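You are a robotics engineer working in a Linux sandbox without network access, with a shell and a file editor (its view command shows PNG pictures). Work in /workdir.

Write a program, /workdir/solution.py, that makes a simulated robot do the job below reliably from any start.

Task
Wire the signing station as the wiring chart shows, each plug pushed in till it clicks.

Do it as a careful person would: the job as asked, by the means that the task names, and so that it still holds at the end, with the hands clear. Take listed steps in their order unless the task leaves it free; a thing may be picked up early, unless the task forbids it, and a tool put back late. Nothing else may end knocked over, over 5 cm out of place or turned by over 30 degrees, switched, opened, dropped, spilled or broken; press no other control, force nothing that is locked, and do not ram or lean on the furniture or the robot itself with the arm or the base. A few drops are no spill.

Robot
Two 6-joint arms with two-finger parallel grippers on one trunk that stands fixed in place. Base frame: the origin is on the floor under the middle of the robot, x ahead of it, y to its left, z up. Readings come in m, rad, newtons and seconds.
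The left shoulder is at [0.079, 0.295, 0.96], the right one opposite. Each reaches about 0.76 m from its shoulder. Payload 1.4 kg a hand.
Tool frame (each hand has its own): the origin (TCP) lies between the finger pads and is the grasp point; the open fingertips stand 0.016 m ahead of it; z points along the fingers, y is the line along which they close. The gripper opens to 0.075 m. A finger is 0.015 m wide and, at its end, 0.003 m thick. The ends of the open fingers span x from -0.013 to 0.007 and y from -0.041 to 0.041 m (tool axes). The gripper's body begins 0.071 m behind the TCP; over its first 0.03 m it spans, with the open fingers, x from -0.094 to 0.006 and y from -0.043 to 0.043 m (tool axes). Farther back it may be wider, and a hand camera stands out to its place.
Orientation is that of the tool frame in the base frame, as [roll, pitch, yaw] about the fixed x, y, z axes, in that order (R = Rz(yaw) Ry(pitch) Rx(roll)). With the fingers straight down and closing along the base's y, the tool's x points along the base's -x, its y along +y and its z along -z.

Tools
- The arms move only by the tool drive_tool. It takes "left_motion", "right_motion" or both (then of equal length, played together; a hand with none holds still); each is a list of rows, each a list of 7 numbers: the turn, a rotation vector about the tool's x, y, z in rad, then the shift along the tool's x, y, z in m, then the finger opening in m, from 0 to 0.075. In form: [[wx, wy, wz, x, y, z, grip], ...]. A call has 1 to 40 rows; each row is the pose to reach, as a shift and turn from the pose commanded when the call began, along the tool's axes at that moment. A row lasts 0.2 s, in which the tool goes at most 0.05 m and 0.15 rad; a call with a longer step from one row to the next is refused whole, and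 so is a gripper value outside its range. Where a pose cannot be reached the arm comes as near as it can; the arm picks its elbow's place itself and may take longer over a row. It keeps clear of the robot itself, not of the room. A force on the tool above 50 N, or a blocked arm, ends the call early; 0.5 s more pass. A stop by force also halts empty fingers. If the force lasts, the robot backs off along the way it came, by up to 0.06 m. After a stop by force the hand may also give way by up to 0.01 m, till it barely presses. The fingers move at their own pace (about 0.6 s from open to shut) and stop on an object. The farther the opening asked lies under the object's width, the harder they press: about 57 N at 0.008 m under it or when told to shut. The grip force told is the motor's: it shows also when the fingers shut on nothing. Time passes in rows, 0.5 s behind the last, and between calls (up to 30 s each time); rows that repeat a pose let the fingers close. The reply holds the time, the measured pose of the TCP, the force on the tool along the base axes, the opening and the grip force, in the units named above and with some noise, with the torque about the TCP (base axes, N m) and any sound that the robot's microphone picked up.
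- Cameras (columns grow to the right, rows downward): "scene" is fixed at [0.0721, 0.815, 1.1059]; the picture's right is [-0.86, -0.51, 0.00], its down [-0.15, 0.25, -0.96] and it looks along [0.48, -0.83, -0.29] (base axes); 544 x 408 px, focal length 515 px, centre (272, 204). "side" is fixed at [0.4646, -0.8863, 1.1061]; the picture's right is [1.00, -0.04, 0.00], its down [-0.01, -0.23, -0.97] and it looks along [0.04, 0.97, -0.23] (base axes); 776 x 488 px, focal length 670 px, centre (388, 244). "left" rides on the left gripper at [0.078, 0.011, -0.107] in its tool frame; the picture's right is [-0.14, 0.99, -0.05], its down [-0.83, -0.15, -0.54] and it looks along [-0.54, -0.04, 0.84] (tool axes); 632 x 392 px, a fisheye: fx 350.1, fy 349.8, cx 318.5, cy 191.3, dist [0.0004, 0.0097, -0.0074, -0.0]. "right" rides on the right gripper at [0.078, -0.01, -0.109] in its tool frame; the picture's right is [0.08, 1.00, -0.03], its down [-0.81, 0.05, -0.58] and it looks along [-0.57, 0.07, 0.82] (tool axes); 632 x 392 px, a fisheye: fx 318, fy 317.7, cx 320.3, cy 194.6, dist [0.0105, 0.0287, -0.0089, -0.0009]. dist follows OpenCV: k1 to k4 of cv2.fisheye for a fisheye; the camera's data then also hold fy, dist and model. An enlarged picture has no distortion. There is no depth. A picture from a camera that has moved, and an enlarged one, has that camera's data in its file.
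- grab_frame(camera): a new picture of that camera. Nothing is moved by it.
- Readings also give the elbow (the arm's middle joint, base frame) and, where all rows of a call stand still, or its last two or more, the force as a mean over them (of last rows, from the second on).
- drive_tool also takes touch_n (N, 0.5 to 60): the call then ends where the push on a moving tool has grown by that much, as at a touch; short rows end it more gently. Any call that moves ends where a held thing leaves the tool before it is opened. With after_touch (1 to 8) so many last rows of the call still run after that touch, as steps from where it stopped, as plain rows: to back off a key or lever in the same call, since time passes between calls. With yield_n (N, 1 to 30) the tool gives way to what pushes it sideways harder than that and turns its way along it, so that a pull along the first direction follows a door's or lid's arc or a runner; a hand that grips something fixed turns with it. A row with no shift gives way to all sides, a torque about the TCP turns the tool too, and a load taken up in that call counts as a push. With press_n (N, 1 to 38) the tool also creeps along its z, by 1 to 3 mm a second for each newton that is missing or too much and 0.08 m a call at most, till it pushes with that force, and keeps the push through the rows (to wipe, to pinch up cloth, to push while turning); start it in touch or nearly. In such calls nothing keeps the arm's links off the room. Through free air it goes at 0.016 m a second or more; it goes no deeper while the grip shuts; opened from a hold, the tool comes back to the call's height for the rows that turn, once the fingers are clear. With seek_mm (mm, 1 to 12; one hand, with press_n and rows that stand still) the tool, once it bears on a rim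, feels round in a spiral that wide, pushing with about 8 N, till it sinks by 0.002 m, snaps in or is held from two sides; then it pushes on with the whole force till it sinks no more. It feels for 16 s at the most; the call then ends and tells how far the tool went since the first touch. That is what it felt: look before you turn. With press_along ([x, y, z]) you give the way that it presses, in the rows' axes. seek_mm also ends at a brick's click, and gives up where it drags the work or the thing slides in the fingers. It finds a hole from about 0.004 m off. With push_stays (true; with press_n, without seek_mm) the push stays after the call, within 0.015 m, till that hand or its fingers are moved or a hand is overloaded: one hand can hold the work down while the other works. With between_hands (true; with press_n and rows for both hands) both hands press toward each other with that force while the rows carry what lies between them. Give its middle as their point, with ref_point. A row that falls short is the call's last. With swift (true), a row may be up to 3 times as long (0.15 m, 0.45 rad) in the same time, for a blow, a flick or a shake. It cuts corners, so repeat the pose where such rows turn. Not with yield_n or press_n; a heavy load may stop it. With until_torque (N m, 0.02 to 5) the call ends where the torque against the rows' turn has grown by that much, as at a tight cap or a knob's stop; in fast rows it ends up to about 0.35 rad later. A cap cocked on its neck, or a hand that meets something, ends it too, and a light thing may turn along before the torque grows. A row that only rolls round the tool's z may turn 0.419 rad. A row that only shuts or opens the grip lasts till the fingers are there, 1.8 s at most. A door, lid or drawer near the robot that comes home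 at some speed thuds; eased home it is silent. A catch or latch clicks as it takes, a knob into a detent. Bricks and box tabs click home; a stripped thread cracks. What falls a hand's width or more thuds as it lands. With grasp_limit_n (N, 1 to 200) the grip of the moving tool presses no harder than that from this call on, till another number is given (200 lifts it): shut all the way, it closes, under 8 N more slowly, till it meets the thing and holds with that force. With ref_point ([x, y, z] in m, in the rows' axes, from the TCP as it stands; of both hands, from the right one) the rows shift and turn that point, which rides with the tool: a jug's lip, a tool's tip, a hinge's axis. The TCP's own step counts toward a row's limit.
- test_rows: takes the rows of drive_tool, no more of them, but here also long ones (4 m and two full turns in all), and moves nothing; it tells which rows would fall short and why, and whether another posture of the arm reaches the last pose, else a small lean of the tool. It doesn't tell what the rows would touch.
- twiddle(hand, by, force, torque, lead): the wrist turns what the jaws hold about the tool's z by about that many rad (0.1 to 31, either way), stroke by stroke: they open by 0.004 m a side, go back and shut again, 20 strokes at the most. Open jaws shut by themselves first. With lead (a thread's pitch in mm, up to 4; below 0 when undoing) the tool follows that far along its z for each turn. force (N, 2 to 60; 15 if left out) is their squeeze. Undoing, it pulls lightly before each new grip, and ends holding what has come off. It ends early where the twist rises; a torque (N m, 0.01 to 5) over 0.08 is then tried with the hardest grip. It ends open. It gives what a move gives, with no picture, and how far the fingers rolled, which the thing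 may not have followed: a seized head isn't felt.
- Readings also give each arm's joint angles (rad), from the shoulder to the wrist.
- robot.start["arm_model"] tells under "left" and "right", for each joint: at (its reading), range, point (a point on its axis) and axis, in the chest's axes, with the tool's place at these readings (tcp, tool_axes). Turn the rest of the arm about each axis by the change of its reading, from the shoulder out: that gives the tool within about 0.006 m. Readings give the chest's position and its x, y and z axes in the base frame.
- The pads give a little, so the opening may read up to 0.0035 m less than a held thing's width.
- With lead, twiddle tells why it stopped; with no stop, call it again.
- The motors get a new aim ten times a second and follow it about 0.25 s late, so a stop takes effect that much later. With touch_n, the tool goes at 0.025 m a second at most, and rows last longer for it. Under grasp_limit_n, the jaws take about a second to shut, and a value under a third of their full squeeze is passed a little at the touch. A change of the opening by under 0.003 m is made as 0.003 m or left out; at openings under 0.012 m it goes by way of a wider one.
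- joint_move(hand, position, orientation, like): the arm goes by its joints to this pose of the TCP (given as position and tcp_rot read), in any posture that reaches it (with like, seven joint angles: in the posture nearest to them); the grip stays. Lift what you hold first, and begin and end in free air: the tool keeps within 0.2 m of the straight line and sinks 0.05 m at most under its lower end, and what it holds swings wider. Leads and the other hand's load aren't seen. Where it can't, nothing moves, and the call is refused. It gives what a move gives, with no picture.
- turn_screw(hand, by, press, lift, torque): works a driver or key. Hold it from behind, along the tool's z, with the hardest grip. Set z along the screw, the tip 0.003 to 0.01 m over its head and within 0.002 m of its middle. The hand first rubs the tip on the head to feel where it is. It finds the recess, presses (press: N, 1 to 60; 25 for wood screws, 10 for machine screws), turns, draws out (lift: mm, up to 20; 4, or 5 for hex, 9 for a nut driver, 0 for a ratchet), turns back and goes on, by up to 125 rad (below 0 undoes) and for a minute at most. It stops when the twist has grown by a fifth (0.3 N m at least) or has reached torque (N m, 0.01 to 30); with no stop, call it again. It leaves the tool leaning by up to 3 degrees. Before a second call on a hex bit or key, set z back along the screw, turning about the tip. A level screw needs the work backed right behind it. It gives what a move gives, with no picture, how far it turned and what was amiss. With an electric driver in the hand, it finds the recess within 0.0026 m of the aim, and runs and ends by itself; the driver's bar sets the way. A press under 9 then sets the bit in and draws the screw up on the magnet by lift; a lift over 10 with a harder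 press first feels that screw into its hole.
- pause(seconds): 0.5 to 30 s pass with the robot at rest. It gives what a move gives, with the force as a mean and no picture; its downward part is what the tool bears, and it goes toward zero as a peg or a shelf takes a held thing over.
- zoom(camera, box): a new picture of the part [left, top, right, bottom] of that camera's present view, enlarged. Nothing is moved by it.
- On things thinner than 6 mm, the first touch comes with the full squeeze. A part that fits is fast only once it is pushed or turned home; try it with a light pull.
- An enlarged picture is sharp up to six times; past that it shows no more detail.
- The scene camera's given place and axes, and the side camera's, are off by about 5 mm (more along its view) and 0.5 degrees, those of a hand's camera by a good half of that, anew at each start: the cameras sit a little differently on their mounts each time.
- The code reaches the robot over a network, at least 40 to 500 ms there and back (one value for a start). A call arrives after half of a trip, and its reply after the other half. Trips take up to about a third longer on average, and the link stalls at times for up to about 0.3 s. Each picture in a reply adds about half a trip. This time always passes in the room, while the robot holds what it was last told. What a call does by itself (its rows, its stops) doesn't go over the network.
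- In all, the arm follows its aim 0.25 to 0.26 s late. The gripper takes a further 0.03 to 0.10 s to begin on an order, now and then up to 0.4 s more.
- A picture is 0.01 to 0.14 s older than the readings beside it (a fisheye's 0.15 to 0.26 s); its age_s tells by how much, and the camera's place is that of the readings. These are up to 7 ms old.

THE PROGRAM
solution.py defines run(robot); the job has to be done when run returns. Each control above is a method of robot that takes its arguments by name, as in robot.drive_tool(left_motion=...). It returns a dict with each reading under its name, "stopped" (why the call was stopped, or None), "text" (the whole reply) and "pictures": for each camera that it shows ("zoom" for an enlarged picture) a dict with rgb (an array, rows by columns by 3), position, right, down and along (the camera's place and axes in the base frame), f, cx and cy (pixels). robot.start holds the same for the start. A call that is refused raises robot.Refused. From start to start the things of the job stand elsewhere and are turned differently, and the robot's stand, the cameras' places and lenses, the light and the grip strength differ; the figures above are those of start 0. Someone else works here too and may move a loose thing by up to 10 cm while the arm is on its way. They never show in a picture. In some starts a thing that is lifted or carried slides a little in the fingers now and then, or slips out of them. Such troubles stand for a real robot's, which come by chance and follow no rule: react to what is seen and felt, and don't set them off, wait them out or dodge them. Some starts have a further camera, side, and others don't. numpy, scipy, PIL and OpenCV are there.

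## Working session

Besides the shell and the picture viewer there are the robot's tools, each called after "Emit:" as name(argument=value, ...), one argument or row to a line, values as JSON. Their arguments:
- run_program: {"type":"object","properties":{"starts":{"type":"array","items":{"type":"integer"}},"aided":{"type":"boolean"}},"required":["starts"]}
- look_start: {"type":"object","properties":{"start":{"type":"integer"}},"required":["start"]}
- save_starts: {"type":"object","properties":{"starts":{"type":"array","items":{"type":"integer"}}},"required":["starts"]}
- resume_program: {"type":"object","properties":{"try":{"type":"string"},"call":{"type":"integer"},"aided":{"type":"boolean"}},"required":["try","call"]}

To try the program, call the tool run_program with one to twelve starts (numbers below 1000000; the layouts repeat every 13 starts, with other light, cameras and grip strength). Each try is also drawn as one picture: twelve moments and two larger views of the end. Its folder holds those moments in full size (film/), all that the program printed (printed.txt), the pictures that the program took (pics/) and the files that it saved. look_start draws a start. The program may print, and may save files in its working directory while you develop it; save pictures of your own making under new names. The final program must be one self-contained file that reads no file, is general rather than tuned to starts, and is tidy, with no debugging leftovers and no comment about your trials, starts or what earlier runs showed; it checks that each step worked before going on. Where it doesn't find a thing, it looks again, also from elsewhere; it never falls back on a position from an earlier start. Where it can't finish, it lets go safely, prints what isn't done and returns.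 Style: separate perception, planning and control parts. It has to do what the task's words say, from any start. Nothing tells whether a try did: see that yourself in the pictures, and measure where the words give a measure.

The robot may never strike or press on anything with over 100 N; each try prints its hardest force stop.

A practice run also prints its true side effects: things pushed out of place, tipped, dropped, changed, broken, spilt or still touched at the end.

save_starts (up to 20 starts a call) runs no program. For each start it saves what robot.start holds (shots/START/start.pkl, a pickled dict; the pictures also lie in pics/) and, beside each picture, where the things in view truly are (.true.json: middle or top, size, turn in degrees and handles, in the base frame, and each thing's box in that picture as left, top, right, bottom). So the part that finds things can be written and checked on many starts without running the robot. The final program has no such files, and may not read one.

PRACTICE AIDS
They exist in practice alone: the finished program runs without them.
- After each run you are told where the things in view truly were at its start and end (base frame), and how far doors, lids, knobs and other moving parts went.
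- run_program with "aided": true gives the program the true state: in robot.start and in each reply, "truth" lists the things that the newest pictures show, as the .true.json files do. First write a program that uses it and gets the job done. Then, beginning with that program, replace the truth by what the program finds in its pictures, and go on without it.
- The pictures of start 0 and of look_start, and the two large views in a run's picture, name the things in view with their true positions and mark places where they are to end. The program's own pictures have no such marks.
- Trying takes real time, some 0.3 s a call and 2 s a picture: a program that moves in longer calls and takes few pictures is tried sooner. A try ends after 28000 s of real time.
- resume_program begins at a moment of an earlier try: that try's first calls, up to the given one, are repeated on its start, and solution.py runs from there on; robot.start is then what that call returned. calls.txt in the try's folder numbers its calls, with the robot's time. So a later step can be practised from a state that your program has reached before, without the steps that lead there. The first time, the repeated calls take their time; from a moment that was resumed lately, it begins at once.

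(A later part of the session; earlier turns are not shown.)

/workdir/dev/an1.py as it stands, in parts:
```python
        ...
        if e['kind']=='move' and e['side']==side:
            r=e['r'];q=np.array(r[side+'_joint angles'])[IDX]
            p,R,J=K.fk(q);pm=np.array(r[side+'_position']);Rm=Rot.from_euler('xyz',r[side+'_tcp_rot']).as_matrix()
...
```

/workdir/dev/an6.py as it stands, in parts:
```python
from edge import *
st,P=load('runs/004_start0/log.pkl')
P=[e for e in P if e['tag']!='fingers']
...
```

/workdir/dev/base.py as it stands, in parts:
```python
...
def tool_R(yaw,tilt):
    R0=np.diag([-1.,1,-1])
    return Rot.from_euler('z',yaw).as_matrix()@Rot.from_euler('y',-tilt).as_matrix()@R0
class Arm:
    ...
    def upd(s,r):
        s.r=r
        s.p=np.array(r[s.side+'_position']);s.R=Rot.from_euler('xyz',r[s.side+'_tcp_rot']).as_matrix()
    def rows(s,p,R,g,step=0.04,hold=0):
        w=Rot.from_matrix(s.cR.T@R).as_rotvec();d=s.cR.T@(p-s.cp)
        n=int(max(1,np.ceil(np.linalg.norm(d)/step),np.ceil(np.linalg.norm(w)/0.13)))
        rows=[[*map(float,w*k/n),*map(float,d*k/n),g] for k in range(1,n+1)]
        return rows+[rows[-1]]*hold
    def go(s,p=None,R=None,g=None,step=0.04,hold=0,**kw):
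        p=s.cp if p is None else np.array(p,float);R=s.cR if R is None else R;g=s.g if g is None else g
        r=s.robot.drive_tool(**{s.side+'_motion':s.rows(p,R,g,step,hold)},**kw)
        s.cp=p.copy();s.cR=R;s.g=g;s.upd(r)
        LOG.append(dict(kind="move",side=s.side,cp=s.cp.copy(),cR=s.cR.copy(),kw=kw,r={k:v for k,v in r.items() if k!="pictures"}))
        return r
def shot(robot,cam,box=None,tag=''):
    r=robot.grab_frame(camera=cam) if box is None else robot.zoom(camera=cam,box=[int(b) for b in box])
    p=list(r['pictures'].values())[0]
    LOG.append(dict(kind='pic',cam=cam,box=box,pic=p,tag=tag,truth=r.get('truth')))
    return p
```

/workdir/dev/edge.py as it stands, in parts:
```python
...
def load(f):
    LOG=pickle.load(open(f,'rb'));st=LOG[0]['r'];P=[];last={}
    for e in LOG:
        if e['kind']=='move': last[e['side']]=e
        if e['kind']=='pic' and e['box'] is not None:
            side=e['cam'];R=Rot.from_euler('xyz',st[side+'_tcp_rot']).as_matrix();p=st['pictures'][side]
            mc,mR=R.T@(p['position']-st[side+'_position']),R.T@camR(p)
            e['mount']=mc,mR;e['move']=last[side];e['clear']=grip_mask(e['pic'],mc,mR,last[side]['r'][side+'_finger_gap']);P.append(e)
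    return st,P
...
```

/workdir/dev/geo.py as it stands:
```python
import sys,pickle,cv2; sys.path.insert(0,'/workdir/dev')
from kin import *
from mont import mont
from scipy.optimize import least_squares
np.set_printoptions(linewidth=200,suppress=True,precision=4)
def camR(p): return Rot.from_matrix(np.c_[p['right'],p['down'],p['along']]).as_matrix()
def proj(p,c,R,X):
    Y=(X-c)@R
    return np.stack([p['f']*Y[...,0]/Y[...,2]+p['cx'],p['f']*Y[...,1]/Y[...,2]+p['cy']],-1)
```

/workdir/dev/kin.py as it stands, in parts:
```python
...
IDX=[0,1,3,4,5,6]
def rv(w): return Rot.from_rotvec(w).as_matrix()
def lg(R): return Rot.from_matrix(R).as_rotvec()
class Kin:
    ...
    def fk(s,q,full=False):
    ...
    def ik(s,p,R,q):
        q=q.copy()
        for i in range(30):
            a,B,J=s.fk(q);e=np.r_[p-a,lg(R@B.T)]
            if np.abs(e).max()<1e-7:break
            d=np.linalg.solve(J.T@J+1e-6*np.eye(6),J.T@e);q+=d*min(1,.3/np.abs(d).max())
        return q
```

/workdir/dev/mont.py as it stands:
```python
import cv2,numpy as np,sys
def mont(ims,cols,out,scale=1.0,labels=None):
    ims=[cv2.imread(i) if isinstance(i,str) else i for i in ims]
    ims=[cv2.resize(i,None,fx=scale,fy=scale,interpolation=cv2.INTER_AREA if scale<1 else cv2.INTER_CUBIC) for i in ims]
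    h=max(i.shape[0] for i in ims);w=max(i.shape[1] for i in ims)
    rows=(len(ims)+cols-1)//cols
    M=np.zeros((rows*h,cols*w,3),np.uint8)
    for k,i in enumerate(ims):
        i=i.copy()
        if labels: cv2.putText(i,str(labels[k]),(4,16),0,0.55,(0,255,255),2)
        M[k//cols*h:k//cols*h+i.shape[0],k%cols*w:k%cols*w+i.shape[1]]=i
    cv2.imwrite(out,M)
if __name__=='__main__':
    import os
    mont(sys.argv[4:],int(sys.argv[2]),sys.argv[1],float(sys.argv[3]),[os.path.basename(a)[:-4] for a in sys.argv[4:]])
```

View /workdir/v/a.png

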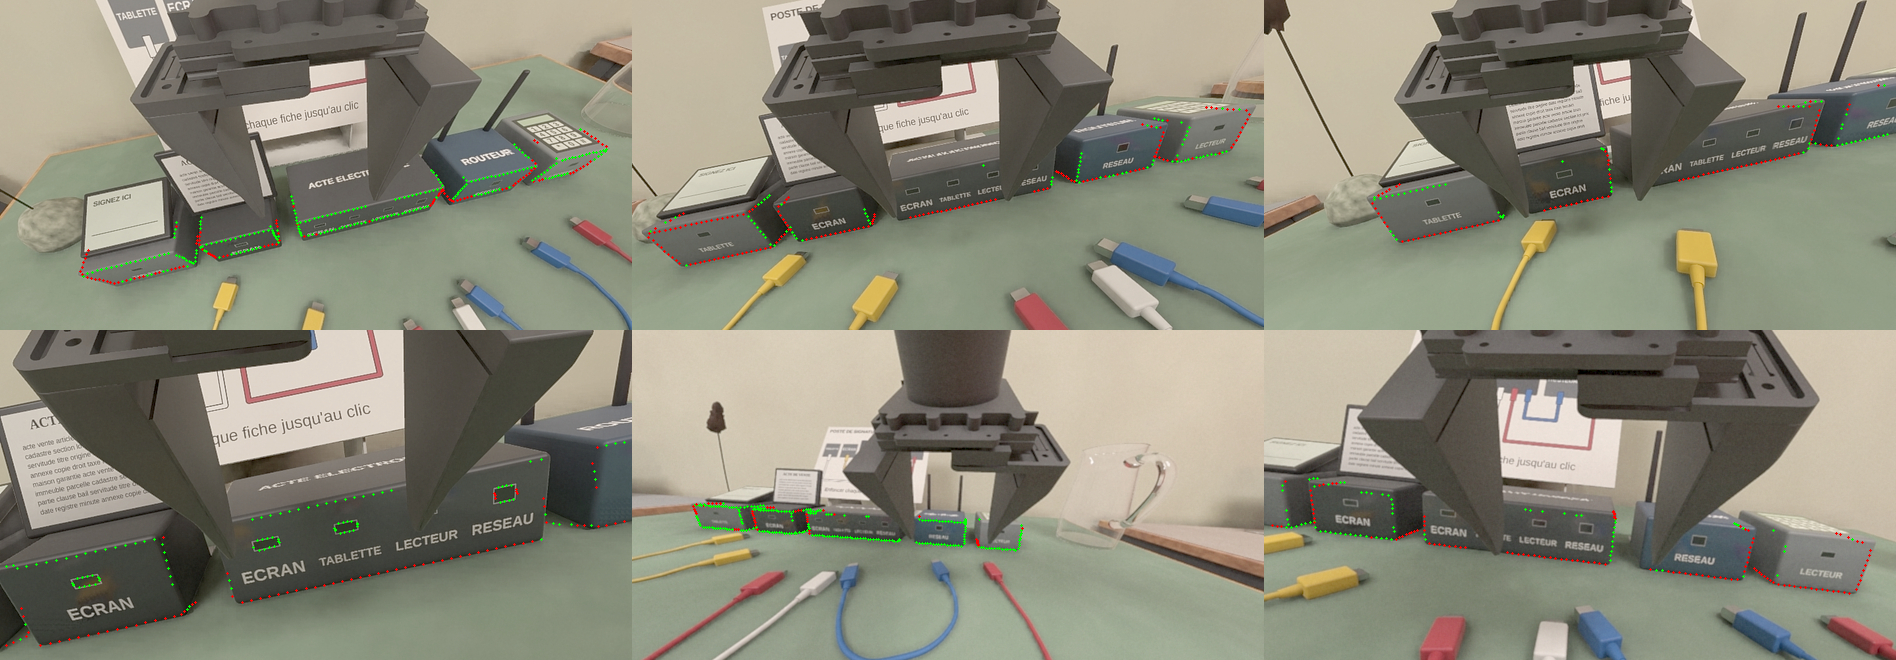

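```bash
cd /workdir; cat > dev/sfm.py <<'E'
from edge import *
import scipy.sparse as sp, scipy.sparse.linalg as spl
def feats(e):
    p=e['pic'];g=cv2.cvtColor(p['rgb'],cv2.COLOR_RGB2GRAY);g=(255*(g/255.)**.7).astype(np.uint8)
    k,d=cv2.SIFT_create(2500,contrastThreshold=.008,enable_precise_upscale=True).detectAndCompute(g,(e['clear']>6).astype(np.uint8))
    u=np.array([a.pt for a in k]);e['u']=u;e['sz']=np.array([a.size for a in k]);e['d']=np.sqrt(d/d.sum(1)[:,None]);e['ray']=np.c_[(u-[p['cx'],p['cy']])/p['f'],np.ones(len(u))]
def tracks(P):
    par={}
    def find(a):
        while par.setdefault(a,a)!=a: a=par[a]
        return a
    for i,a in enumerate(P):
        for j,b in enumerate(P[:i]):
            S=a['d']@b['d'].T;m=S.argmax(1);ar=np.arange(len(m));s1=S[ar,m];mut=S.argmax(0)[m]==ar;S[ar,m]=0;s2=S.max(1)
            ok=np.flatnonzero(mut&(np.sqrt(np.abs(1-s1)/(1-s2+1e-9))<.72))
            if len(ok)<15: continue
            ra=a['ray'][ok]@a['fit'][1].T;rb=b['ray'][m[ok]]@b['fit'][1].T;t=b['fit'][0]-a['fit'][0]
            n=np.cross(t,ra);er=np.abs((n*rb).sum(1))/np.linalg.norm(n,axis=1)/np.linalg.norm(rb,axis=1);ok=ok[er<.08]
            if len(ok)<15: continue
            E,inl=cv2.findEssentialMat(a['ray'][ok,:2],b['ray'][m[ok],:2],np.eye(3),cv2.USAC_MAGSAC,.999,1/min(a['pic']['f'],b['pic']['f']))
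            if inl is None or inl.sum()<15: continue
            for k in ok[inl.ravel()>0]: par[find((i,k))]=find((j,m[k]))
    T={}
    for a in list(par): T.setdefault(find(a),[]).append(a)
    return [t for t in T.values() if len(t)>=3 and len({a[0] for a in t})==len(t)]
def skew(v):
    z=np.zeros(len(v));return np.stack([np.c_[z,-v[:,2],v[:,1]],np.c_[v[:,2],z,-v[:,0]],np.c_[-v[:,1],v[:,0],z]],1)
def run(P,iters=40,pp=-0.5):
    for e in P: feats(e)
    T=tracks(P);C=np.array([e['fit'][0] for e in P]);R=np.array([e['fit'][1] for e in P]);C0=C.copy();R0=R.copy()
    X=[];O=[]
    for t in T:
        A=np.zeros((3,3));b=np.zeros(3)
        for i,k in t:
            d=R[i]@P[i]['ray'][k];d/=np.linalg.norm(d);M=np.eye(3)-np.outer(d,d);A+=M+1e-3*np.eye(3);b+=M@C[i]+1e-3*(C[i]+d*.3)
        x=np.linalg.solve(A,b)
        if min(((x-C[i])@R[i])[2] for i,k in t)<.04: continue
        O+=[(i,len(X),*P[i]['u'][k],P[i]['sz'][k]) for i,k in t];X.append(x)
    X=np.array(X);O=np.array(O);ci=O[:,0].astype(int);xi=O[:,1].astype(int);f=np.array([e['pic']['f'] for e in P])[ci];U=O[:,2:4]-np.array([[e['pic']['cx'],e['pic']['cy']] for e in P])[ci]-pp
    w0=1/np.hypot(.7,O[:,4]/5);n=len(P)
    for it in range(iters):
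        D=X[xi]-C[ci];Y=np.einsum('ni,nij->nj',D,R[ci]);r=f[:,None]*Y[:,:2]/Y[:,2:]-U;sc=max(.4,10*.8**it);w=w0/np.sqrt(1+(r**2).sum(1)*w0**2/sc**2)*(Y[:,2]>.03)
        Jy=np.zeros((len(r),2,3));Jy[:,0,0]=Jy[:,1,1]=1;Jy[:,:,2]=-Y[:,:2]/Y[:,2:];Jy*=(w*f/Y[:,2])[:,None,None]
        Jx=Jy@R[ci].transpose(0,2,1);J=np.concatenate([-Jx,Jx@skew(D),Jx],2);cols=np.c_[ci[:,None]*6+np.arange(6),6*n+xi[:,None]*3+np.arange(3)]
        J=sp.csr_matrix((J.ravel(),(np.repeat(np.arange(2*len(r)),9),np.repeat(cols,2,0).ravel())),shape=(2*len(r),6*n+3*len(X)))
        pw=np.r_[np.tile([1e2]*3+[4]*3,n),np.zeros(3*len(X))];pr=np.r_[np.c_[C-C0,Rot.from_matrix(R@R0.transpose(0,2,1)).as_rotvec()].ravel(),np.zeros(3*len(X))]
        v=-spl.spsolve((J.T@J+sp.diags(pw+np.r_[np.zeros(6*n),np.full(3*len(X),max(20,3e3*.8**it))])).tocsc(),J.T@(r*w[:,None]).ravel()+pw*pr,permc_spec='MMD_AT_PLUS_A')
        a=v[:6*n].reshape(n,6);C+=a[:,:3];R=Rot.from_rotvec(a[:,3:]).as_matrix()@R;X+=v[6*n:].reshape(-1,3)
    er=np.linalg.norm(r,axis=1);print('tracks',len(X),'obs',len(r),'median',np.median(er))
    for i,e in enumerate(P): e['fit']=C[i],R[i];e['n']=int((er[ci==i]<.7).sum());del e['d']
    return X,(ci,xi,f,U,w0,er)
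if __name__=='__main__':
    st,P=load('runs/004_start0/log.pkl');P=[e for e in P if e['tag']!='fingers']
    err={'left':np.radians([3,-3,-2.5]),'right':np.radians([0.5,-3,2.3])}
    for e in P:
        p=e['pic'];mc,mR=e['mount'];R=camR(p);tcp=p['position']-R@mR.T@mc;Q=rv(err[e['cam']]);e['fit']=tcp+Q@(p['position']-tcp),Q@R
    X,ob=run(P);pickle.dump((st,P,X,ob),open('v/sfm0.pkl','wb'))
    for k,e in enumerate(P):
        p=e['pic'];mc,mR=e['mount'];R=camR(p);Rt=R@mR.T;tcp=p['position']-Rt@mc;c,R1=e['fit']
        K=Kin(st,e['cam']);q=np.array(e['move']['r'][e['cam']+'_joint angles'])[IDX];v=np.r_[c-R1@mR.T@mc-tcp,lg(R1@R.T)]
        print(k,e['cam'][0],e['n'],np.degrees(v[3:]).round(1),(v[:3]*1e3).round(1),'q',q.round(2),'dq',np.degrees(np.linalg.solve(K.fk(q)[2],v)).round(1))
E
time python3 dev/sfm.py
```

```text
tracks 985 obs 5383 median 0.2195637446145122
0 l 24 [-0.5 -0.6 -3.1] [-2.   4.  -6.7] q [0.15 0.2  1.68 1.11 1.62 0.33] dq [-0.7 -1.   2.8 -2.6 -0.9 -3.7]
1 l 22 [-0.7 -0.2 -3.2] [-11.8  -3.9 -10. ] q [-0.04  0.55  1.27  1.3   1.58  0.17] dq [ 0.5 -3.1  7.1 -4.2 -0.7 -2.7]
2 l 27 [-0.7 -1.6 -3.3] [-20.8  12.   -3.2] q [0.26 0.97 0.64 1.52 1.58 0.44] dq [ -0.6 -16.4  31.4 -16.7  -0.4  -3.9]
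3 l 24 [ 0.6 -2.5 -5. ] [-14.3 -12.3   2.1] q [-0.2   0.19  2.24  0.34  1.41 -0.38] dq [ 1.5 -5.   6.1 -3.2 -1.1 -3.3]
4 l 8 [ 3.4 -3.7 -1.2] [-1.6 -6.7 -4.8] q [0.45 0.44 1.86 0.61 1.94 1.02] dq [ 3.1 -0.5  2.7 -3.9  4.9  0.8]
5 l 26 [ 3.6 -2.9 -1.4] [ 0.9 -5.4 -1.9] q [0.49 0.57 1.75 0.49 1.86 0.67] dq [ 2.4  0.3  0.6 -1.9  4.6 -0.5]
6 l 42 [ 3.7 -2.8 -1.6] [-1.1 -7.1  0.7] q [0.46 0.69 1.71 0.33 1.87 0.6 ] dq [ 2.6 -0.1  0.9 -1.9  4.6 -0.9]
7 l 8 [6.8 2.8 5.6] [ 44.   19.6 -15.3] q [0.17 0.44 2.14 0.1  1.77 0.34] dq [ -0.8  11.6 -14.8   7.4   7.8   1.5]
8 l 11 [ 2.3 -1.  -4. ] [-14.8 -12.7   6.7] q [-0.19  0.37  2.25  0.02  1.59  0.02] dq [ 2.3 -4.6  5.5 -2.4  1.  -2.5]
9 l 19 [ 1.9 -3.4 -4.1] [  1.5 -14.3   2.6] q [-0.28  0.06  2.69 -0.05  1.32 -0.49] dq [ 3.7 -2.8  3.7 -4.4  0.7 -0.7]
10 l 0 [ 3.  -3.  -2.5] [0. 0. 0.] q [0.51 0.3  2.32 0.32 2.05 1.2 ] dq [ 2.2 -0.6  2.1 -3.2  3.9 -1.2]
11 l 4 [ 2.6 -1.7 -2.5] [ 6.9 10.2  8.7] q [0.47 0.24 2.47 0.03 1.91 0.64] dq [-1.  -1.8  0.3 -0.5  1.4 -4.7]
12 l 106 [ 3.9 -2.8 -1.3] [-0.9 -5.9  0. ] q [0.47 0.63 1.73 0.35 1.9  0.63] dq [ 2.5 -0.   1.  -2.   4.8 -1. ]
13 l 101 [ 4.  -2.8 -1.1] [-1.3 -6.6  1. ] q [0.41 0.63 1.76 0.27 1.86 0.6 ] dq [ 2.7 -0.3  1.2 -2.2  5.  -0.9]
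14 l 49 [ 3.9 -2.9 -1.4] [ 0.7 -6.5 -0.7] q [0.48 0.63 1.85 0.24 1.87 0.62] dq [ 2.6  0.5  0.2 -1.7  4.9 -0.9]
15 l 117 [ 3.8 -2.7 -1.3] [-1.5 -7.5  1. ] q [0.46 0.63 1.74 0.32 1.94 0.61] dq [ 2.7 -0.1  1.  -2.   4.8 -0.9]
16 l 97 [ 4.  -2.8 -1.5] [-1.3 -7.2  0.4] q [0.45 0.64 1.74 0.31 1.88 0.61] dq [ 2.7 -0.1  0.9 -1.9  4.9 -1. ]
17 l 80 [ 3.8 -2.8 -1.3] [ 0.2 -4.8 -0.2] q [0.48 0.64 1.74 0.36 1.9  0.64] dq [ 2.3  0.1  0.7 -1.9  4.7 -1. ]
18 l 86 [ 3.9 -2.6 -1.3] [ 0.1 -5.   0.2] q [0.51 0.64 1.74 0.37 1.99 0.68] dq [ 2.3  0.4  0.4 -1.5  4.7 -0.9]
19 l 76 [ 3.8 -2.7 -1.5] [-1.6 -6.2  0.4] q [0.42 0.68 1.61 0.47 1.89 0.68] dq [ 2.5 -0.4  1.5 -2.2  4.6 -0.8]
20 l 78 [ 3.9 -2.6 -1.5] [-1.6 -7.1 -0. ] q [0.4  0.68 1.7  0.36 1.85 0.61] dq [ 2.7 -0.3  1.2 -2.1  4.7 -0.8]
21 l 66 [ 3.9 -2.6 -1.4] [-0.5 -7.  -0.3] q [0.48 0.62 1.81 0.29 1.91 0.6 ] dq [ 2.6  0.4  0.4 -1.5  4.7 -0.8]
22 l 103 [ 3.9 -3.1 -1.2] [-0.4 -4.8 -0.3] q [0.49 0.62 1.66 0.4  1.9  0.64] dq [ 2.4 -0.1  1.2 -2.3  4.9 -1.1]
23 l 97 [ 4.  -2.8 -1.1] [-1.2 -5.5  0.1] q [0.38 0.63 1.73 0.33 1.81 0.62] dq [ 2.5 -0.5  1.6 -2.4  4.9 -0.8]
24 l 102 [ 3.9 -2.9 -1.5] [-1.7 -7.4 -0.2] q [0.47 0.62 1.7  0.36 1.86 0.66] dq [ 2.7 -0.1  1.  -2.   4.8 -1.1]
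25 l 70 [ 4.1 -2.8 -1.1] [-0.7 -6.6  0.1] q [0.39 0.61 1.82 0.27 1.85 0.53] dq [ 2.8 -0.1  1.1 -2.1  5.1 -0.5]
26 r 123 [ 0.4 -2.9  2.4] [ 8.7 -1.1 -3. ] q [0.58 0.76 0.83 1.37 1.62 0.36] dq [-0.2 -2.   4.2 -5.   0.8 -2.8]
27 r 102 [ 0.3 -3.   2.1] [-1.6  1.7 -3. ] q [0.54 0.91 0.57 1.5  1.62 0.35] dq [  0.8  -8.4  16.4 -10.9   1.   -1.5]
28 r 124 [ 0.3 -3.   2.1] [-0.7 -1.8 -1.5] q [0.56 0.94 0.53 1.52 1.62 0.35] dq [  0.4  -9.6  18.5 -11.7   1.   -1.9]
29 r 0 [ 0.5 -3.   2.3] [0. 0. 0.] q [ 0.06  0.23  2.13  0.31  1.34 -0.49] dq [-0.4 -1.7  3.2 -4.  -1.5 -2.4]
30 r 41 [ 0.7 -3.3  2. ] [-2.1  4.8 -1.6] q [0.71 0.36 1.91 0.45 1.96 0.85] dq [ 1.3 -1.8  4.1 -5.9  1.2 -1.4]
31 r 63 [ 0.5 -3.5  1.5] [-2.6  3.3 -1.1] q [0.77 0.49 1.8  0.35 1.88 0.51] dq [ 1.3 -1.7  4.3 -5.9  1.7 -1.2]
32 r 79 [ 0.6 -3.4  1.8] [-5.   4.6  1.8] q [0.74 0.62 1.74 0.2  1.88 0.45] dq [ 1.4 -2.   4.6 -6.   1.4 -1.4]
33 r 29 [ 0.3 -3.3  1.6] [-1.1  5.4  3.4] q [0.42 0.41 2.09 0.01 1.72 0.19] dq [ 1.1 -1.6  3.3 -5.   0.6 -1. ]
34 r 16 [ 0.2 -3.1  1.7] [2.5 8.1 2.8] q [ 0.09  0.39  2.13 -0.02  1.51 -0.07] dq [ 1.  -1.   2.5 -4.5 -0.3 -0.6]
35 r 0 [ 0.5 -3.   2.3] [0. 0. 0.] q [-0.05  0.15  2.57 -0.1   1.19 -0.67] dq [-0.9 -0.6  2.4 -3.8 -2.2 -2.6]
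36 r 11 [ 0.6 -3.5  1.4] [ 0.8  5.2 -0.9] q [0.73 0.23 2.43 0.06 2.07 0.94] dq [ 1.5 -0.4  2.8 -5.8  1.8 -0.8]
37 r 6 [ 0.2 -3.4  2.3] [9.3 7.3 4.2] q [ 0.68  0.2   2.53 -0.18  1.87  0.4 ] dq [ 0.6  0.3  0.4 -4.2  0.7 -2.6]
38 r 163 [ 0.4 -3.5  1.5] [-3.3  2.7  1.3] q [0.78 0.53 1.89 0.11 1.87 0.43] dq [ 1.2 -1.5  4.  -5.7  1.5 -1.5]
39 r 154 [ 0.6 -3.4  1.6] [-4.1  2.5  1.3] q [0.8  0.6  1.71 0.25 1.91 0.44] dq [ 1.2 -2.   4.8 -6.1  1.5 -1.6]
40 r 134 [ 0.5 -3.4  1.6] [-3.3  4.3  1.3] q [0.75 0.6  1.77 0.23 1.91 0.41] dq [ 1.3 -1.7  4.2 -5.7  1.4 -1.4]
41 r 123 [ 0.5 -3.3  1.6] [-3.5  3.9  0.8] q [0.75 0.53 1.84 0.2  1.92 0.41] dq [ 1.3 -1.6  4.1 -5.7  1.4 -1.3]
42 r 139 [ 0.5 -3.5  1.8] [-3.7  3.6  1.1] q [0.8  0.53 1.86 0.17 1.92 0.47] dq [ 1.3 -1.6  4.1 -5.9  1.5 -1.6]
43 r 127 [ 0.5 -3.5  1.5] [-3.2  3.5  1. ] q [0.7  0.53 1.84 0.2  1.83 0.41] dq [ 1.2 -1.8  4.2 -5.8  1.5 -1.3]
44 r 178 [ 0.6 -3.4  1.9] [-5.9  4.7  1.4] q [0.79 0.6  1.69 0.28 1.95 0.48] dq [ 1.5 -2.1  4.8 -6.1  1.4 -1.6]
45 r 125 [ 0.5 -3.3  1.5] [-2.6  3.1  0.9] q [0.8  0.58 1.84 0.18 1.96 0.47] dq [ 1.2 -1.5  3.9 -5.7  1.5 -1.4]
46 r 154 [ 0.6 -3.6  1.7] [-5.6  4.1  1.7] q [0.76 0.58 1.72 0.24 1.83 0.46] dq [ 1.4 -2.2  4.9 -6.1  1.5 -1.4]
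47 r 119 [ 0.5 -3.4  1.8] [-3.5  3.1  0.1] q [0.81 0.57 1.8  0.23 1.88 0.49] dq [ 1.2 -1.6  4.2 -5.7  1.6 -1.6]
48 r 135 [ 0.6 -3.4  1.6] [-3.7  3.5  2.3] q [0.75 0.58 1.85 0.11 1.89 0.42] dq [ 1.2 -1.7  4.1 -5.7  1.3 -1.5]
49 r 155 [ 0.6 -3.4  1.7] [-2.7  3.2  1.4] q [0.77 0.58 1.8  0.19 1.93 0.51] dq [ 1.1 -1.7  4.2 -5.9  1.4 -1.6]
50 r 155 [ 0.7 -3.4  1.6] [-3.3  3.4  1.3] q [0.77 0.61 1.71 0.29 1.95 0.48] dq [ 1.2 -2.   4.5 -6.   1.4 -1.4]
51 r 164 [ 0.4 -3.4  1.8] [-4.2  4.1  0.4] q [0.77 0.53 1.8  0.27 1.94 0.51] dq [ 1.4 -1.8  4.3 -5.8  1.6 -1.5]
real	0m12.318s
user	0m15.094s
sys	0m1.373s
```

```bash
cd /workdir; cat > dev/an7.py <<'E'
from edge import *
st,P,X,ob=pickle.load(open('v/sfm0.pkl','rb'))
for side in ('left','right'):
    K=Kin(st,side);rows=[];prev=None
    for e in P:
        if e['cam']!=side or e['tag']!='local': continue
        p=e['pic'];mc,mR=e['mount'];R=camR(p);tcp=p['position']-R@mR.T@mc;c,R1=e['fit']
        q=np.array(e['move']['r'][side+'_joint angles'])[IDX];v=np.r_[c-R1@mR.T@mc-tcp,lg(R1@R.T)]
        d=K.ik(e['move']['cp'],e['move']['cR'],q)-q
        rows.append((q,v,d,tcp-np.array(e['move']['r'][side+'_position'])))
    V=np.array([r[1] for r in rows]);D=np.array([r[2] for r in rows]);D-=(D.max(0)+D.min(0))/2
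    for (q,v,_,dp),d in zip(rows,D):
        print(side[0],'dq',(np.linalg.solve(K.fk(q)[2],v-V.mean(0))*1e3).round(0),'lag',(d*1e3).round(0),(dp*1e3).round(1))
E
python3 dev/an7.py
```

```text
l dq [-1. -1.  3. -3. -1. -1.] lag [  3.  17. -10.   7.  14.  11.] [ 0.4 -0.2 -0.1]
l dq [ 2. -2. -0.  4.  4.  4.] lag [  1.  19.   9. -15. -14.  -9.] [ 1.1 -1.1  0.6]
l dq [-1.  5. -5. -3. -1. -3.] lag [  3. -14.   3.  -6.  17.  16.] [ 0.2  0.4 -0.1]
l dq [ 3. -2. -1.  4. -1.  3.] lag [ -2.  23.  -1.  10.  16. -10.] [-0.3  0.4 -0.1]
l dq [ 3. -1. -0.  1.  1. -1.] lag [ -4.  25.  -6. -21. -11.  15.] [ 0.2 -0.7  0.3]
l dq [-5.  1.  1. -4. -3. -4.] lag [  6.  15. -15.  16.  20.  13.] [-0.6  1.2 -0.1]
l dq [-5.  2. -5.  4. -4. -3.] lag [ 6.  1. -5.  0. 19. 16.] [ 0.3  0.4 -0. ]
l dq [-1. -3.  4. -2. -3. -2.] lag [ -3.  22.  -3.   9. -21.  -8.] [-0.6 -0.4 -0.3]
l dq [ 2.  0. -1.  3. -1. -1.] lag [ -7. -24.  14. -24. -15. -14.] [ 1.7 -1.2  1. ]
l dq [ 0.  4. -6.  4. -2.  0.] lag [ -0. -25.  15. -16.  21.  -8.] [1.1 0.  0.6]
l dq [ -2.  -3.   9. -10.   2.  -1.] lag [  7.  24.  -1.  24. -13.  14.] [-1.6  0.6 -0.5]
l dq [-0. -2.  3. -1.  3.  3.] lag [  1.   5.  12. -18. -14. -12.] [ 0.8 -1.2  0.4]
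l dq [ 3. -1.  4. -4.  1.  0.] lag [ 1. 14. -7. 11. 19. 17.] [-0.3  0.7 -0.6]
l dq [ 2.  2. -3.  4.  5.  4.] lag [ -6. -23.  11. -20. -20. -17.] [ 0.9 -0.8  0.3]
r dq [-1. -0. -0.  1.  2.  0.] lag [ -1. -99. 167. -96.  -7.  -9.] [1.  0.8 0.6]
r dq [-1. -4.  7. -3. -1. -0.] lag [-10.  47. -72.  55.   2.   8.] [-0.1 -0.5 -0.5]
r dq [ 0.  3. -5.  3. -0.  1.] lag [  2. -14.   6.   3.  -6.  -8.] [0.6 0.2 0.1]
r dq [ 0.  3. -4.  4. -0.  2.] lag [  7. -74. 134. -70.  17.  -2.] [ 0.3 -0.5 -0.8]
r dq [-0. -0.  1. -2. -1. -2.] lag [ -8. -51. 121. -62. -10.  13.] [ 0.1  0.2 -0.2]
r dq [ 0.  2. -1. -1.  4.  1.] lag [ 13. -50.  67. -32.  -3.  -9.] [-0.6  0.4 -0.4]
r dq [ 5. -4.  5. -2. -1. -0.] lag [-13.  50. -72.  65.   7.  12.] [ 0.5 -1.5 -0.4]
r dq [-3.  3. -5.  3. -2. -0.] lag [ -2. -67.  76. -41.   5. -10.] [2.  1.7 2. ]
r dq [ 4. -6.  9. -5.  3.  2.] lag [  -6.   99. -167.   96.  -17.  -12.] [-1.1 -0.5 -1.2]
r dq [-1.  2.  1. -3. -1. -3.] lag [-13. -30.  22. -20.   8.   5.] [ 0.8 -0.2  0.3]
r dq [-0. -2. -2.  4. -1.  1.] lag [  3. -85. 150. -75.  13. -11.] [1.4 0.7 0.1]
r dq [-2.  1. -2.  1. -2. -2.] lag [ -4.  17. -47.  58.   9.  17.] [-0.7 -1.2 -0.8]
r dq [-2. -0. -1. -0. -2.  1.] lag [ -6.  40. -54.  55.   1. -17.] [-0.3 -1.  -0.9]
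r dq [ 2.  3. -1. -1.  1. -1.] lag [ -6. -18.  32. -27. -15.  16.] [ 0.2  0.1 -0.1]
```

```bash
cd /workdir; cat dev/base.py dev/kin.py > solution.py; cat >> solution.py <<'E'
def zoom_at(robot,cam,X,half):
    p=robot.start['pictures'][cam];d=np.array(X)-p['position'];z=d@p['along'];u=p['f']*(d@p['right'])/z+p['cx'];v=p['f']*(d@p['down'])/z+p['cy']
    return shot(robot,cam,[u-half,v-half*.7,u+half,v+half*.7],'fixed')
def run(robot):
    A=Arm(robot,'left');K=Kin(robot.start,'left')
    LOG.append(dict(kind='start',r=robot.start))
    rng=np.random.default_rng(0)
    o=np.array([0.55,0.13,0.738]);yaw=0.2;Rs=Rot.from_euler('z',yaw).as_matrix()
    def note(r,tag):
        A.upd(r);LOG.append(dict(kind='move',side='left',tag=tag,cp=A.cp.copy(),cR=A.cR.copy(),r=r))
    def qs(Q,tag):
        rows=[]
        for q in Q:
            p,R,J=K.fk(q);rows.append([*map(float,lg(A.cR.T@R)),*map(float,A.cR.T@(p-A.cp)),A.g])
        r=robot.drive_tool(left_motion=rows);A.cp,A.cR=p,R;note(r,tag)
    try:
        zoom_at(robot,'scene',[.332,.214,1.0],70);zoom_at(robot,'side',[.30,-.4265,1.0],130)
        zoom_at(robot,'scene',[.339,.348,.743],45);zoom_at(robot,'scene',[.463,.299,.744],45);zoom_at(robot,'side',[.51,-.15,.744],64)
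        c=o+Rs@[-.1,.05,.07];R=tool_R(yaw,np.radians(25));A.go(c,R)
        q0=K.ik(c,R,np.array(A.r['left_joint angles'])[IDX]);band=np.array([.007,.022,.018,.02,.018,.015])
        for k in range(2):
            q=q0+(1-2*k)*np.array([.03,.05,-.05,.05,.05,.05]);qs([q],'step')
            for t in (.5,.5,.5,1,2,4,10): note(robot.pause(seconds=t),'p')
        for n,dec,rep in ((8,1,1),(16,1,1),(8,1,2)):
            for k in range(4):
                q=q0+rng.normal(size=6)*.02
                Q=[q]+[q+(-1)**i*band*np.array([1,1,-1,1,1,1])*1.8*(1-.6*i/n) for i in range(n) for _ in range(rep)]+[q]
                qs(Q,f'd{n}{rep}');note(robot.pause(seconds=1.5),'p')
        for k in range(12):
            qs([q0+(k+1)*.004*np.array([.5,1,-1,1,1,1])]*3,'small')
        for X,yw in (((.407,.068),25),((.428,.187),-18),((.449,-.013),39)):
            Rz=rv([0,0,np.radians(yw)]);Q=rv(-np.radians([3.7,-2.9,-1.4]))
            for dx,dy,dz,t in ((.03,0,.06,0),(0,.03,.05,15),(0,-.03,.05,15),(0,0,.04,25)):
                A.go(np.r_[X,.743]+Rz@[dx,dy+.005,dz],Q@tool_R(np.radians(yw),np.radians(t)),hold=5);shot(robot,'left',[190,20,450,280],'plug')
    finally:
        pickle.dump(LOG,open('log.pkl','wb'))
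E
cat > dev/an8.py <<'E'
from geo import *
LOG=pickle.load(open(sys.argv[1]+'/log.pkl','rb'));st=LOG[0]['r'];K=Kin(st,'left')
for e in LOG:
    if e['kind']=='move' and e.get('tag'):
        r=e['r'];q=np.array(r['left_joint angles'])[IDX];p=np.array(r['left_position'])
        print(e['tag'],r['time_s'],((K.ik(e['cp'],e['cR'],q)-q)*1e3).round().astype(int),((p-e['cp'])*1e3).round(1))
E
```

```text
(no output)
```

Emit:
run_program(
  starts=[0],
  aided=true,
)

```text
start 0: the program crashed; ended at 1 s after 2 calls; force stops 0; side effects: none; picture: runs/005_start0/film.png
truly, at the start (base frame, m): white lead middle [0.279, 0.134, 0.741]; white plug middle [0.427, 0.011, 0.743], turned -75.0 degrees; white plug middle [0.339, 0.348, 0.743], turned -45.0 degrees; yellow lead middle [0.377, 0.261, 0.741]; yellow plug middle [0.428, 0.187, 0.744], turned -108.0 degrees; yellow plug middle [0.463, 0.299, 0.744], turned -100.0 degrees; red lead middle [0.358, -0.11, 0.74]; red plug middle [0.407, 0.068, 0.743], turned -65.0 degrees; red plug middle [0.525, -0.189, 0.743], turned -65.0 degrees; blue lead middle [0.414, -0.107, 0.741]; blue plug middle [0.449, -0.013, 0.745], turned -51.0 degrees; blue plug middle [0.499, -0.117, 0.745], turned -50.0 degrees
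truly, at the end (base frame, m): white lead middle [0.279, 0.134, 0.741]; white plug middle [0.427, 0.011, 0.743], turned -75.0 degrees; white plug middle [0.339, 0.348, 0.743], turned -45.0 degrees; yellow lead middle [0.377, 0.261, 0.741]; yellow plug middle [0.428, 0.187, 0.744], turned -108.0 degrees; yellow plug middle [0.463, 0.299, 0.744], turned -100.0 degrees; red lead middle [0.358, -0.11, 0.74]; red plug middle [0.407, 0.068, 0.743], turned -65.0 degrees; red plug middle [0.525, -0.189, 0.743], turned -65.0 degrees; blue lead middle [0.414, -0.107, 0.741]; blue plug middle [0.449, -0.013, 0.745], turned -51.0 degrees; blue plug middle [0.499, -0.117, 0.745], turned -50.0 degrees
Traceback (most recent call last):
  File "solution.py", line 72, in run
    zoom_at(robot,'scene',[.332,.214,1.0],70);zoom_at(robot,'side',[.30,-.4265,1.0],130)
                                              ~~~~~~~^^^^^^^^^^^^^^^^^^^^^^^^^^^^^^^^^^^
  File "solution.py", line 58, in zoom_at
    return shot(robot,cam,[u-half,v-half*.7,u+half,v+half*.7],'fixed')
  File "solution.py", line 25, in shot
    r=robot.grab_frame(camera=cam) if box is None else robot.zoom(camera=cam,box=[int(b) for b in box])
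                                                       ~~~~~~~~~~^^^^^^^^^^^^^^^^^^^^^^^^^^^^^^^^^^^^^^
Refused: -9 is not a number from 0 to 776
```

```bash
cd /workdir; sed -i 's/box=\[int(b) for b in box\]/box=[max(0,int(b)) for b in box]/' solution.py dev/base.py
```

```text
(no output)
```

Emit:
run_program(
  starts=[0],
  aided=true,
)

```text
start 0: the program ran to its end; ended at 204 s after 82 calls; force stops 0; side effects: none; picture: runs/006_start0/film.png
truly, at the start (base frame, m): white lead middle [0.279, 0.134, 0.741]; white plug middle [0.427, 0.011, 0.743], turned -75.0 degrees; white plug middle [0.339, 0.348, 0.743], turned -45.0 degrees; yellow lead middle [0.377, 0.261, 0.741]; yellow plug middle [0.428, 0.187, 0.744], turned -108.0 degrees; yellow plug middle [0.463, 0.299, 0.744], turned -100.0 degrees; red lead middle [0.358, -0.11, 0.74]; red plug middle [0.407, 0.068, 0.743], turned -65.0 degrees; red plug middle [0.525, -0.189, 0.743], turned -65.0 degrees; blue lead middle [0.414, -0.107, 0.741]; blue plug middle [0.449, -0.013, 0.745], turned -51.0 degrees; blue plug middle [0.499, -0.117, 0.745], turned -50.0 degrees
truly, at the end (base frame, m): white lead middle [0.279, 0.134, 0.741]; white plug middle [0.427, 0.011, 0.743], turned -75.0 degrees; white plug middle [0.339, 0.348, 0.743], turned -45.0 degrees; yellow lead middle [0.377, 0.261, 0.741]; yellow plug middle [0.428, 0.187, 0.744], turned -108.0 degrees; yellow plug middle [0.463, 0.299, 0.744], turned -100.0 degrees; red lead middle [0.358, -0.11, 0.74]; red plug middle [0.407, 0.068, 0.743], turned -65.0 degrees; red plug middle [0.525, -0.189, 0.743], turned -65.0 degrees; blue lead middle [0.414, -0.107, 0.741]; blue plug middle [0.449, -0.013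, 0.745], turned -51.0 degrees; blue plug middle [0.499, -0.117, 0.745], turned -50.0 degrees; wiring chart middle [0.797, 0.241, 0.893], turned -80.0 degrees
```

```bash
cd /workdir; python3 dev/an8.py runs/006_start0; python3 - <<'E'
import sys; sys.path.insert(0,'dev')
from geo import *
LOG=pickle.load(open('runs/006_start0/log.pkl','rb'))
P=[e['pic']['rgb'][...,::-1] for e in LOG if e['kind']=='pic']
ims=[(255*(p/255.)**.7).astype(np.uint8) for p in P[:5]]+[P[i][::-1,::-1][100:560].copy() for i in (5,8,9,13)]
ims=[cv2.resize(i,(560,int(560*i.shape[0]/i.shape[1]))) for i in ims]
mont(ims,3,'v/a.png')
E
```

```text
step 7.2 [  4  19 -23  18  22  21] [-2.4 -0.5  2.2]
p 8.8 [  4  19 -16  11  13  10] [-1.2  0.   3.6]
p 10.3 [  4  19 -16  11  13  10] [-1.2  0.   3.6]
p 11.8 [  4  19 -16  11  13  10] [-1.2  0.   3.6]
p 13.8 [  4  19 -16  11  13  10] [-1.2  0.   3.6]
p 16.8 [  4  19 -16  11  13  10] [-1.2  0.   3.6]
p 21.8 [  4  19 -16  11  13  10] [-1.1  0.   3.7]
p 32.9 [  4  19 -16  11  13  10] [-1.1 -0.1  3.7]
step 34.2 [ -2 -23  11 -35 -24 -22] [-5.8  5.  -7.7]
p 35.8 [ -2 -21   4  -7 -10 -10] [-2.7  1.9 -7. ]
p 37.3 [ -2 -21   4  -7 -10 -10] [-2.7  1.9 -7. ]
p 38.9 [ -2 -21   4  -7 -10 -10] [-2.7  1.9 -7. ]
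p 40.9 [ -2 -21   4  -7 -10 -10] [-2.7  1.9 -7. ]
p 44.0 [ -2 -21   4  -7 -10 -10] [-2.7  1.9 -7. ]
p 49.3 [ -2 -21   4  -7 -10 -10] [-2.7  1.9 -7. ]
p 60.3 [ -2 -21   4  -7 -10 -10] [-2.7  1.9 -7. ]
d81 63.4 [-3  0 -2  1  1  2] [-1.  -0.5 -0.9]
p 65.9 [-1  0 -2  1  1  2] [-0.9 -0.1 -0.9]
d81 69.1 [ 0  1 -6  1 -1 -1] [-1.7  0.8 -1.5]
p 71.8 [-1  1 -4  1 -1 -1] [-1.8  0.5 -1.6]
d81 74.8 [ -5 -15  -5   1  -4  -2] [-3.6  0.2 -6.6]
p 77.5 [ -5 -15  -3   1  -4  -2] [-3.6  0.2 -6.6]
d81 80.6 [-2 -4 -5  3  1  0] [-1.8  0.2 -2.3]
p 83.1 [-2 -4 -5  3  1  0] [-1.8  0.2 -2.3]
d161 87.7 [  3 -13  -5   2   0  -1] [-2.8  2.3 -6.4]
p 90.3 [  1 -13  -5   2   0  -1] [-2.8  2.3 -6.4]
d161 95.0 [  0 -11  -5   2   2   2] [-3.2  0.8 -5.2]
p 97.5 [  0 -11  -5   2   2   2] [-3.2  0.8 -5.2]
d161 102.2 [ 2 -9 -6  0 -2  1] [-2.9  2.5 -4.4]
p 104.8 [ 2 -9 -6  0 -2  1] [-2.9  2.5 -4.4]
d161 109.5 [ 0 -2 -1 -1  1  1] [-1.1  0.3 -0.7]
p 112.0 [ 0 -2 -1 -1  1  1] [-1.1  0.2 -0.7]
d82 116.8 [ 0 -3 -8  3  2 -1] [-2.5  0.9 -2.7]
p 119.3 [ 0 -3 -8  3  2 -1] [-2.5  0.9 -2.7]
d82 123.9 [ 1 -2 -7  6  2  5] [-1.3  0.8 -2. ]
p 126.5 [ 1 -2 -7  6  2  5] [-1.3  0.9 -2.1]
d82 131.2 [ 0  0 -8  5  0  0] [-1.9  0.9 -2.1]
p 133.8 [ 0  0 -8  5  0  0] [-1.8  1.  -2.1]
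d82 138.6 [ 0 -3 -3  1  1  2] [-1.3  0.8 -1.5]
p 141.1 [ 0 -3 -3  1  1  2] [-1.2  1.  -1.5]
small 142.8 [ -3 -23 -19  12   4  -5] [ -7.9   1.8 -13.2]
small 144.4 [ -1 -19 -21  16   6  -1] [ -7.5   1.8 -12.1]
small 146.1 [  0 -17  -9   3  10   3] [-5.8  0.9 -8.8]
small 147.7 [  2 -13 -13   7  14   7] [-6.   0.9 -8.2]
small 149.5 [  4  -9 -17  11  18  10] [-6.   1.  -7.6]
small 151.1 [ 2 -5 -9  2 15  9] [-3.7  0.6 -4. ]
small 152.7 [  4  -1 -13   6  19  13] [-3.6  0.9 -3.3]
small 154.3 [  6   3 -17  10  15   8] [-2.9  1.7 -2.6]
small 155.9 [  6   7 -14   6  13   8] [-2.9  1.3 -0.8]
small 157.6 [  5  11 -13   5  14   9] [-2.1  1.2  1. ]
small 159.3 [  7  15 -17   9  14  11] [-1.8  1.9  1.6]
small 161.0 [  4  19 -17   9  10  10] [-1.5  1.2  3. ]
```

View /workdir/v/a.png

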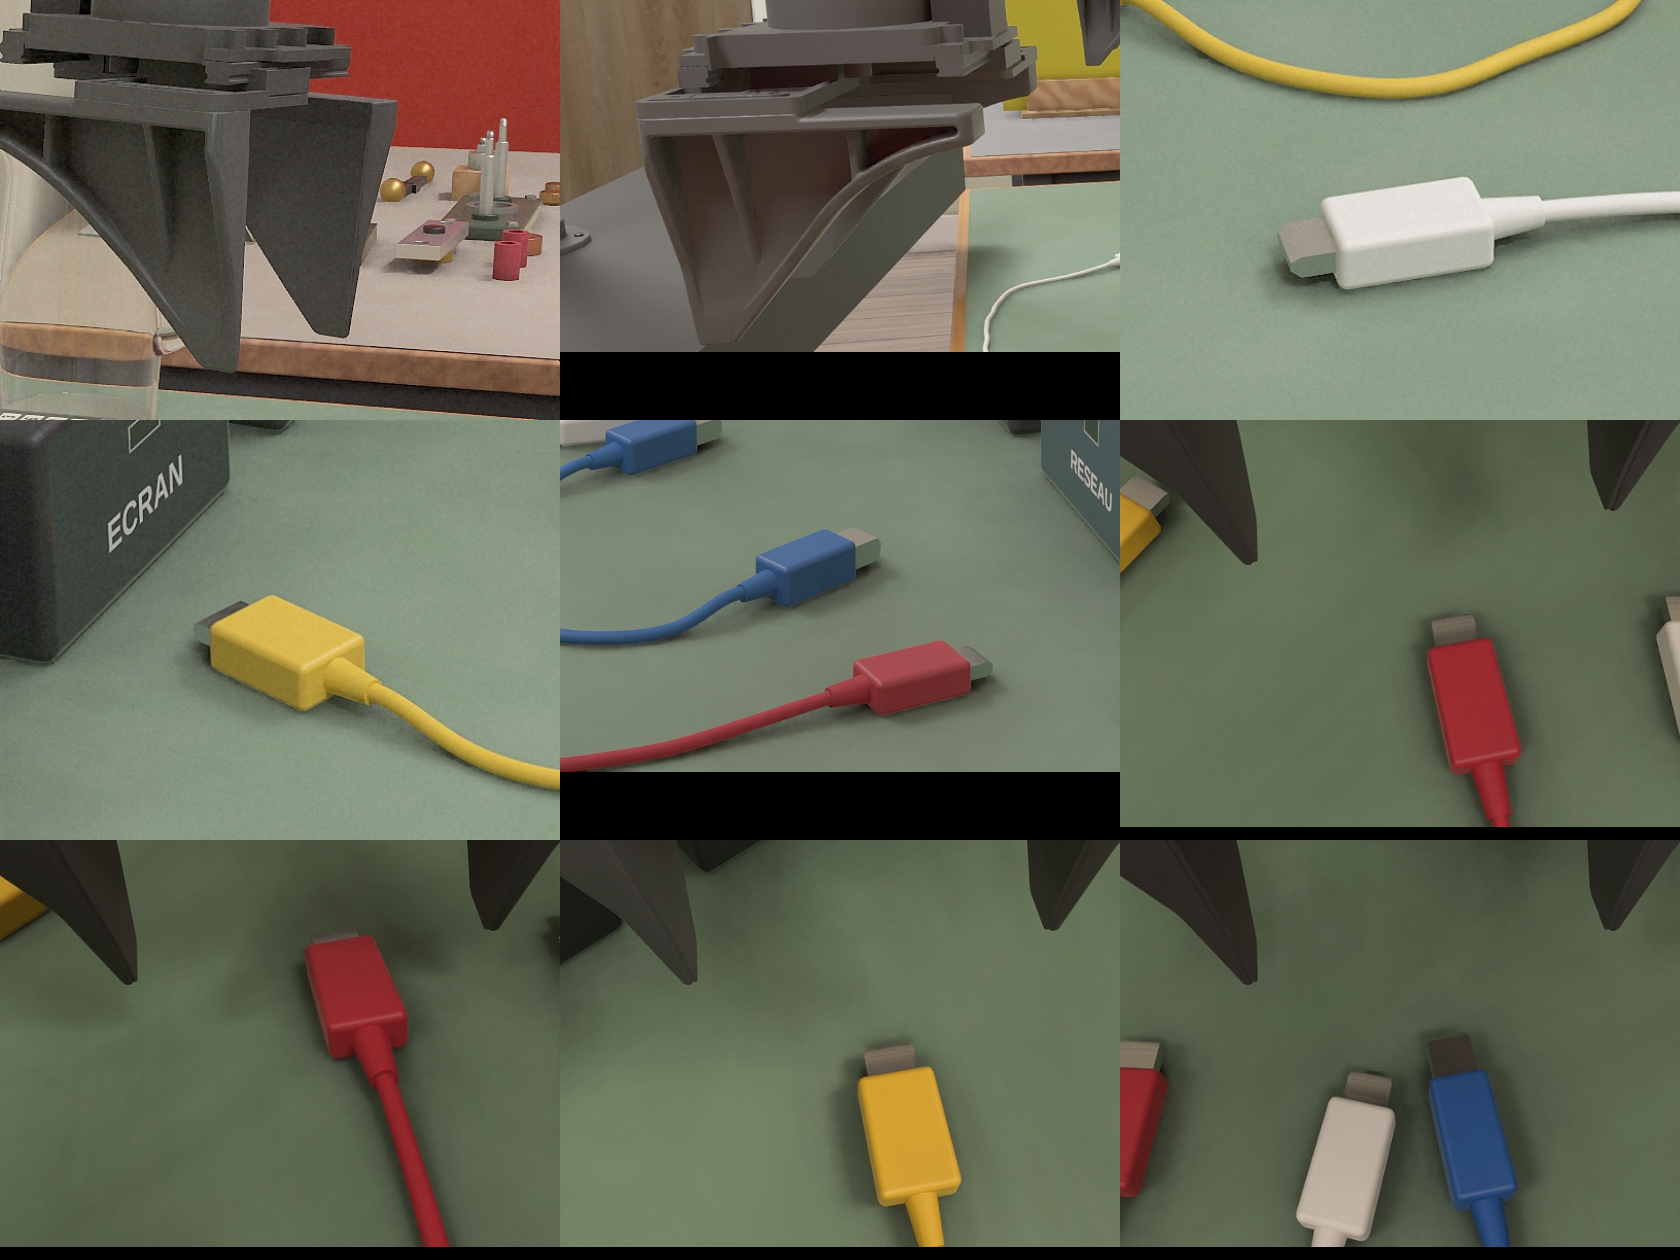

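```bash
cd /workdir
cat dev/base.py dev/kin.py > solution.py; cat >> solution.py <<'E'
def run(robot):
    L=Arm(robot,'left');Rr=Arm(robot,'right')
    LOG.append(dict(kind='start',r=robot.start))
    try:
        for x,y,z,t in ((.33,.24,.97,25),(.37,.2,.95,50)):
            for A,sg in ((L,1),(Rr,-1)):
                A.go([x,sg*y,z],tool_R(-sg*.3,np.radians(t)),hold=4)
            for A in (L,Rr):
                p=robot.start['pictures'][A.side];h=p['f']*.85
                shot(robot,A.side,[p['cx']-h,p['cy']-60,min(632,p['cx']+h),p['cy']+20],'survey')
        for k in range(3):
            L.cp=np.array([.36+.03*k,.25,.9-.03*k]);L.cR=tool_R(0,.4)
            r=robot.joint_move(hand='left',position=L.cp.tolist(),orientation=Rot.from_matrix(L.cR).as_euler('xyz').tolist())
            LOG.append(dict(kind='move',side='left',tag='jm',cp=L.cp.copy(),cR=L.cR.copy(),r=r))
            LOG.append(dict(kind='move',side='left',tag='p',cp=L.cp.copy(),cR=L.cR.copy(),r=robot.pause(seconds=1)))
    finally:
        pickle.dump(LOG,open('log.pkl','wb'))
E
```

```text
(no output)
```

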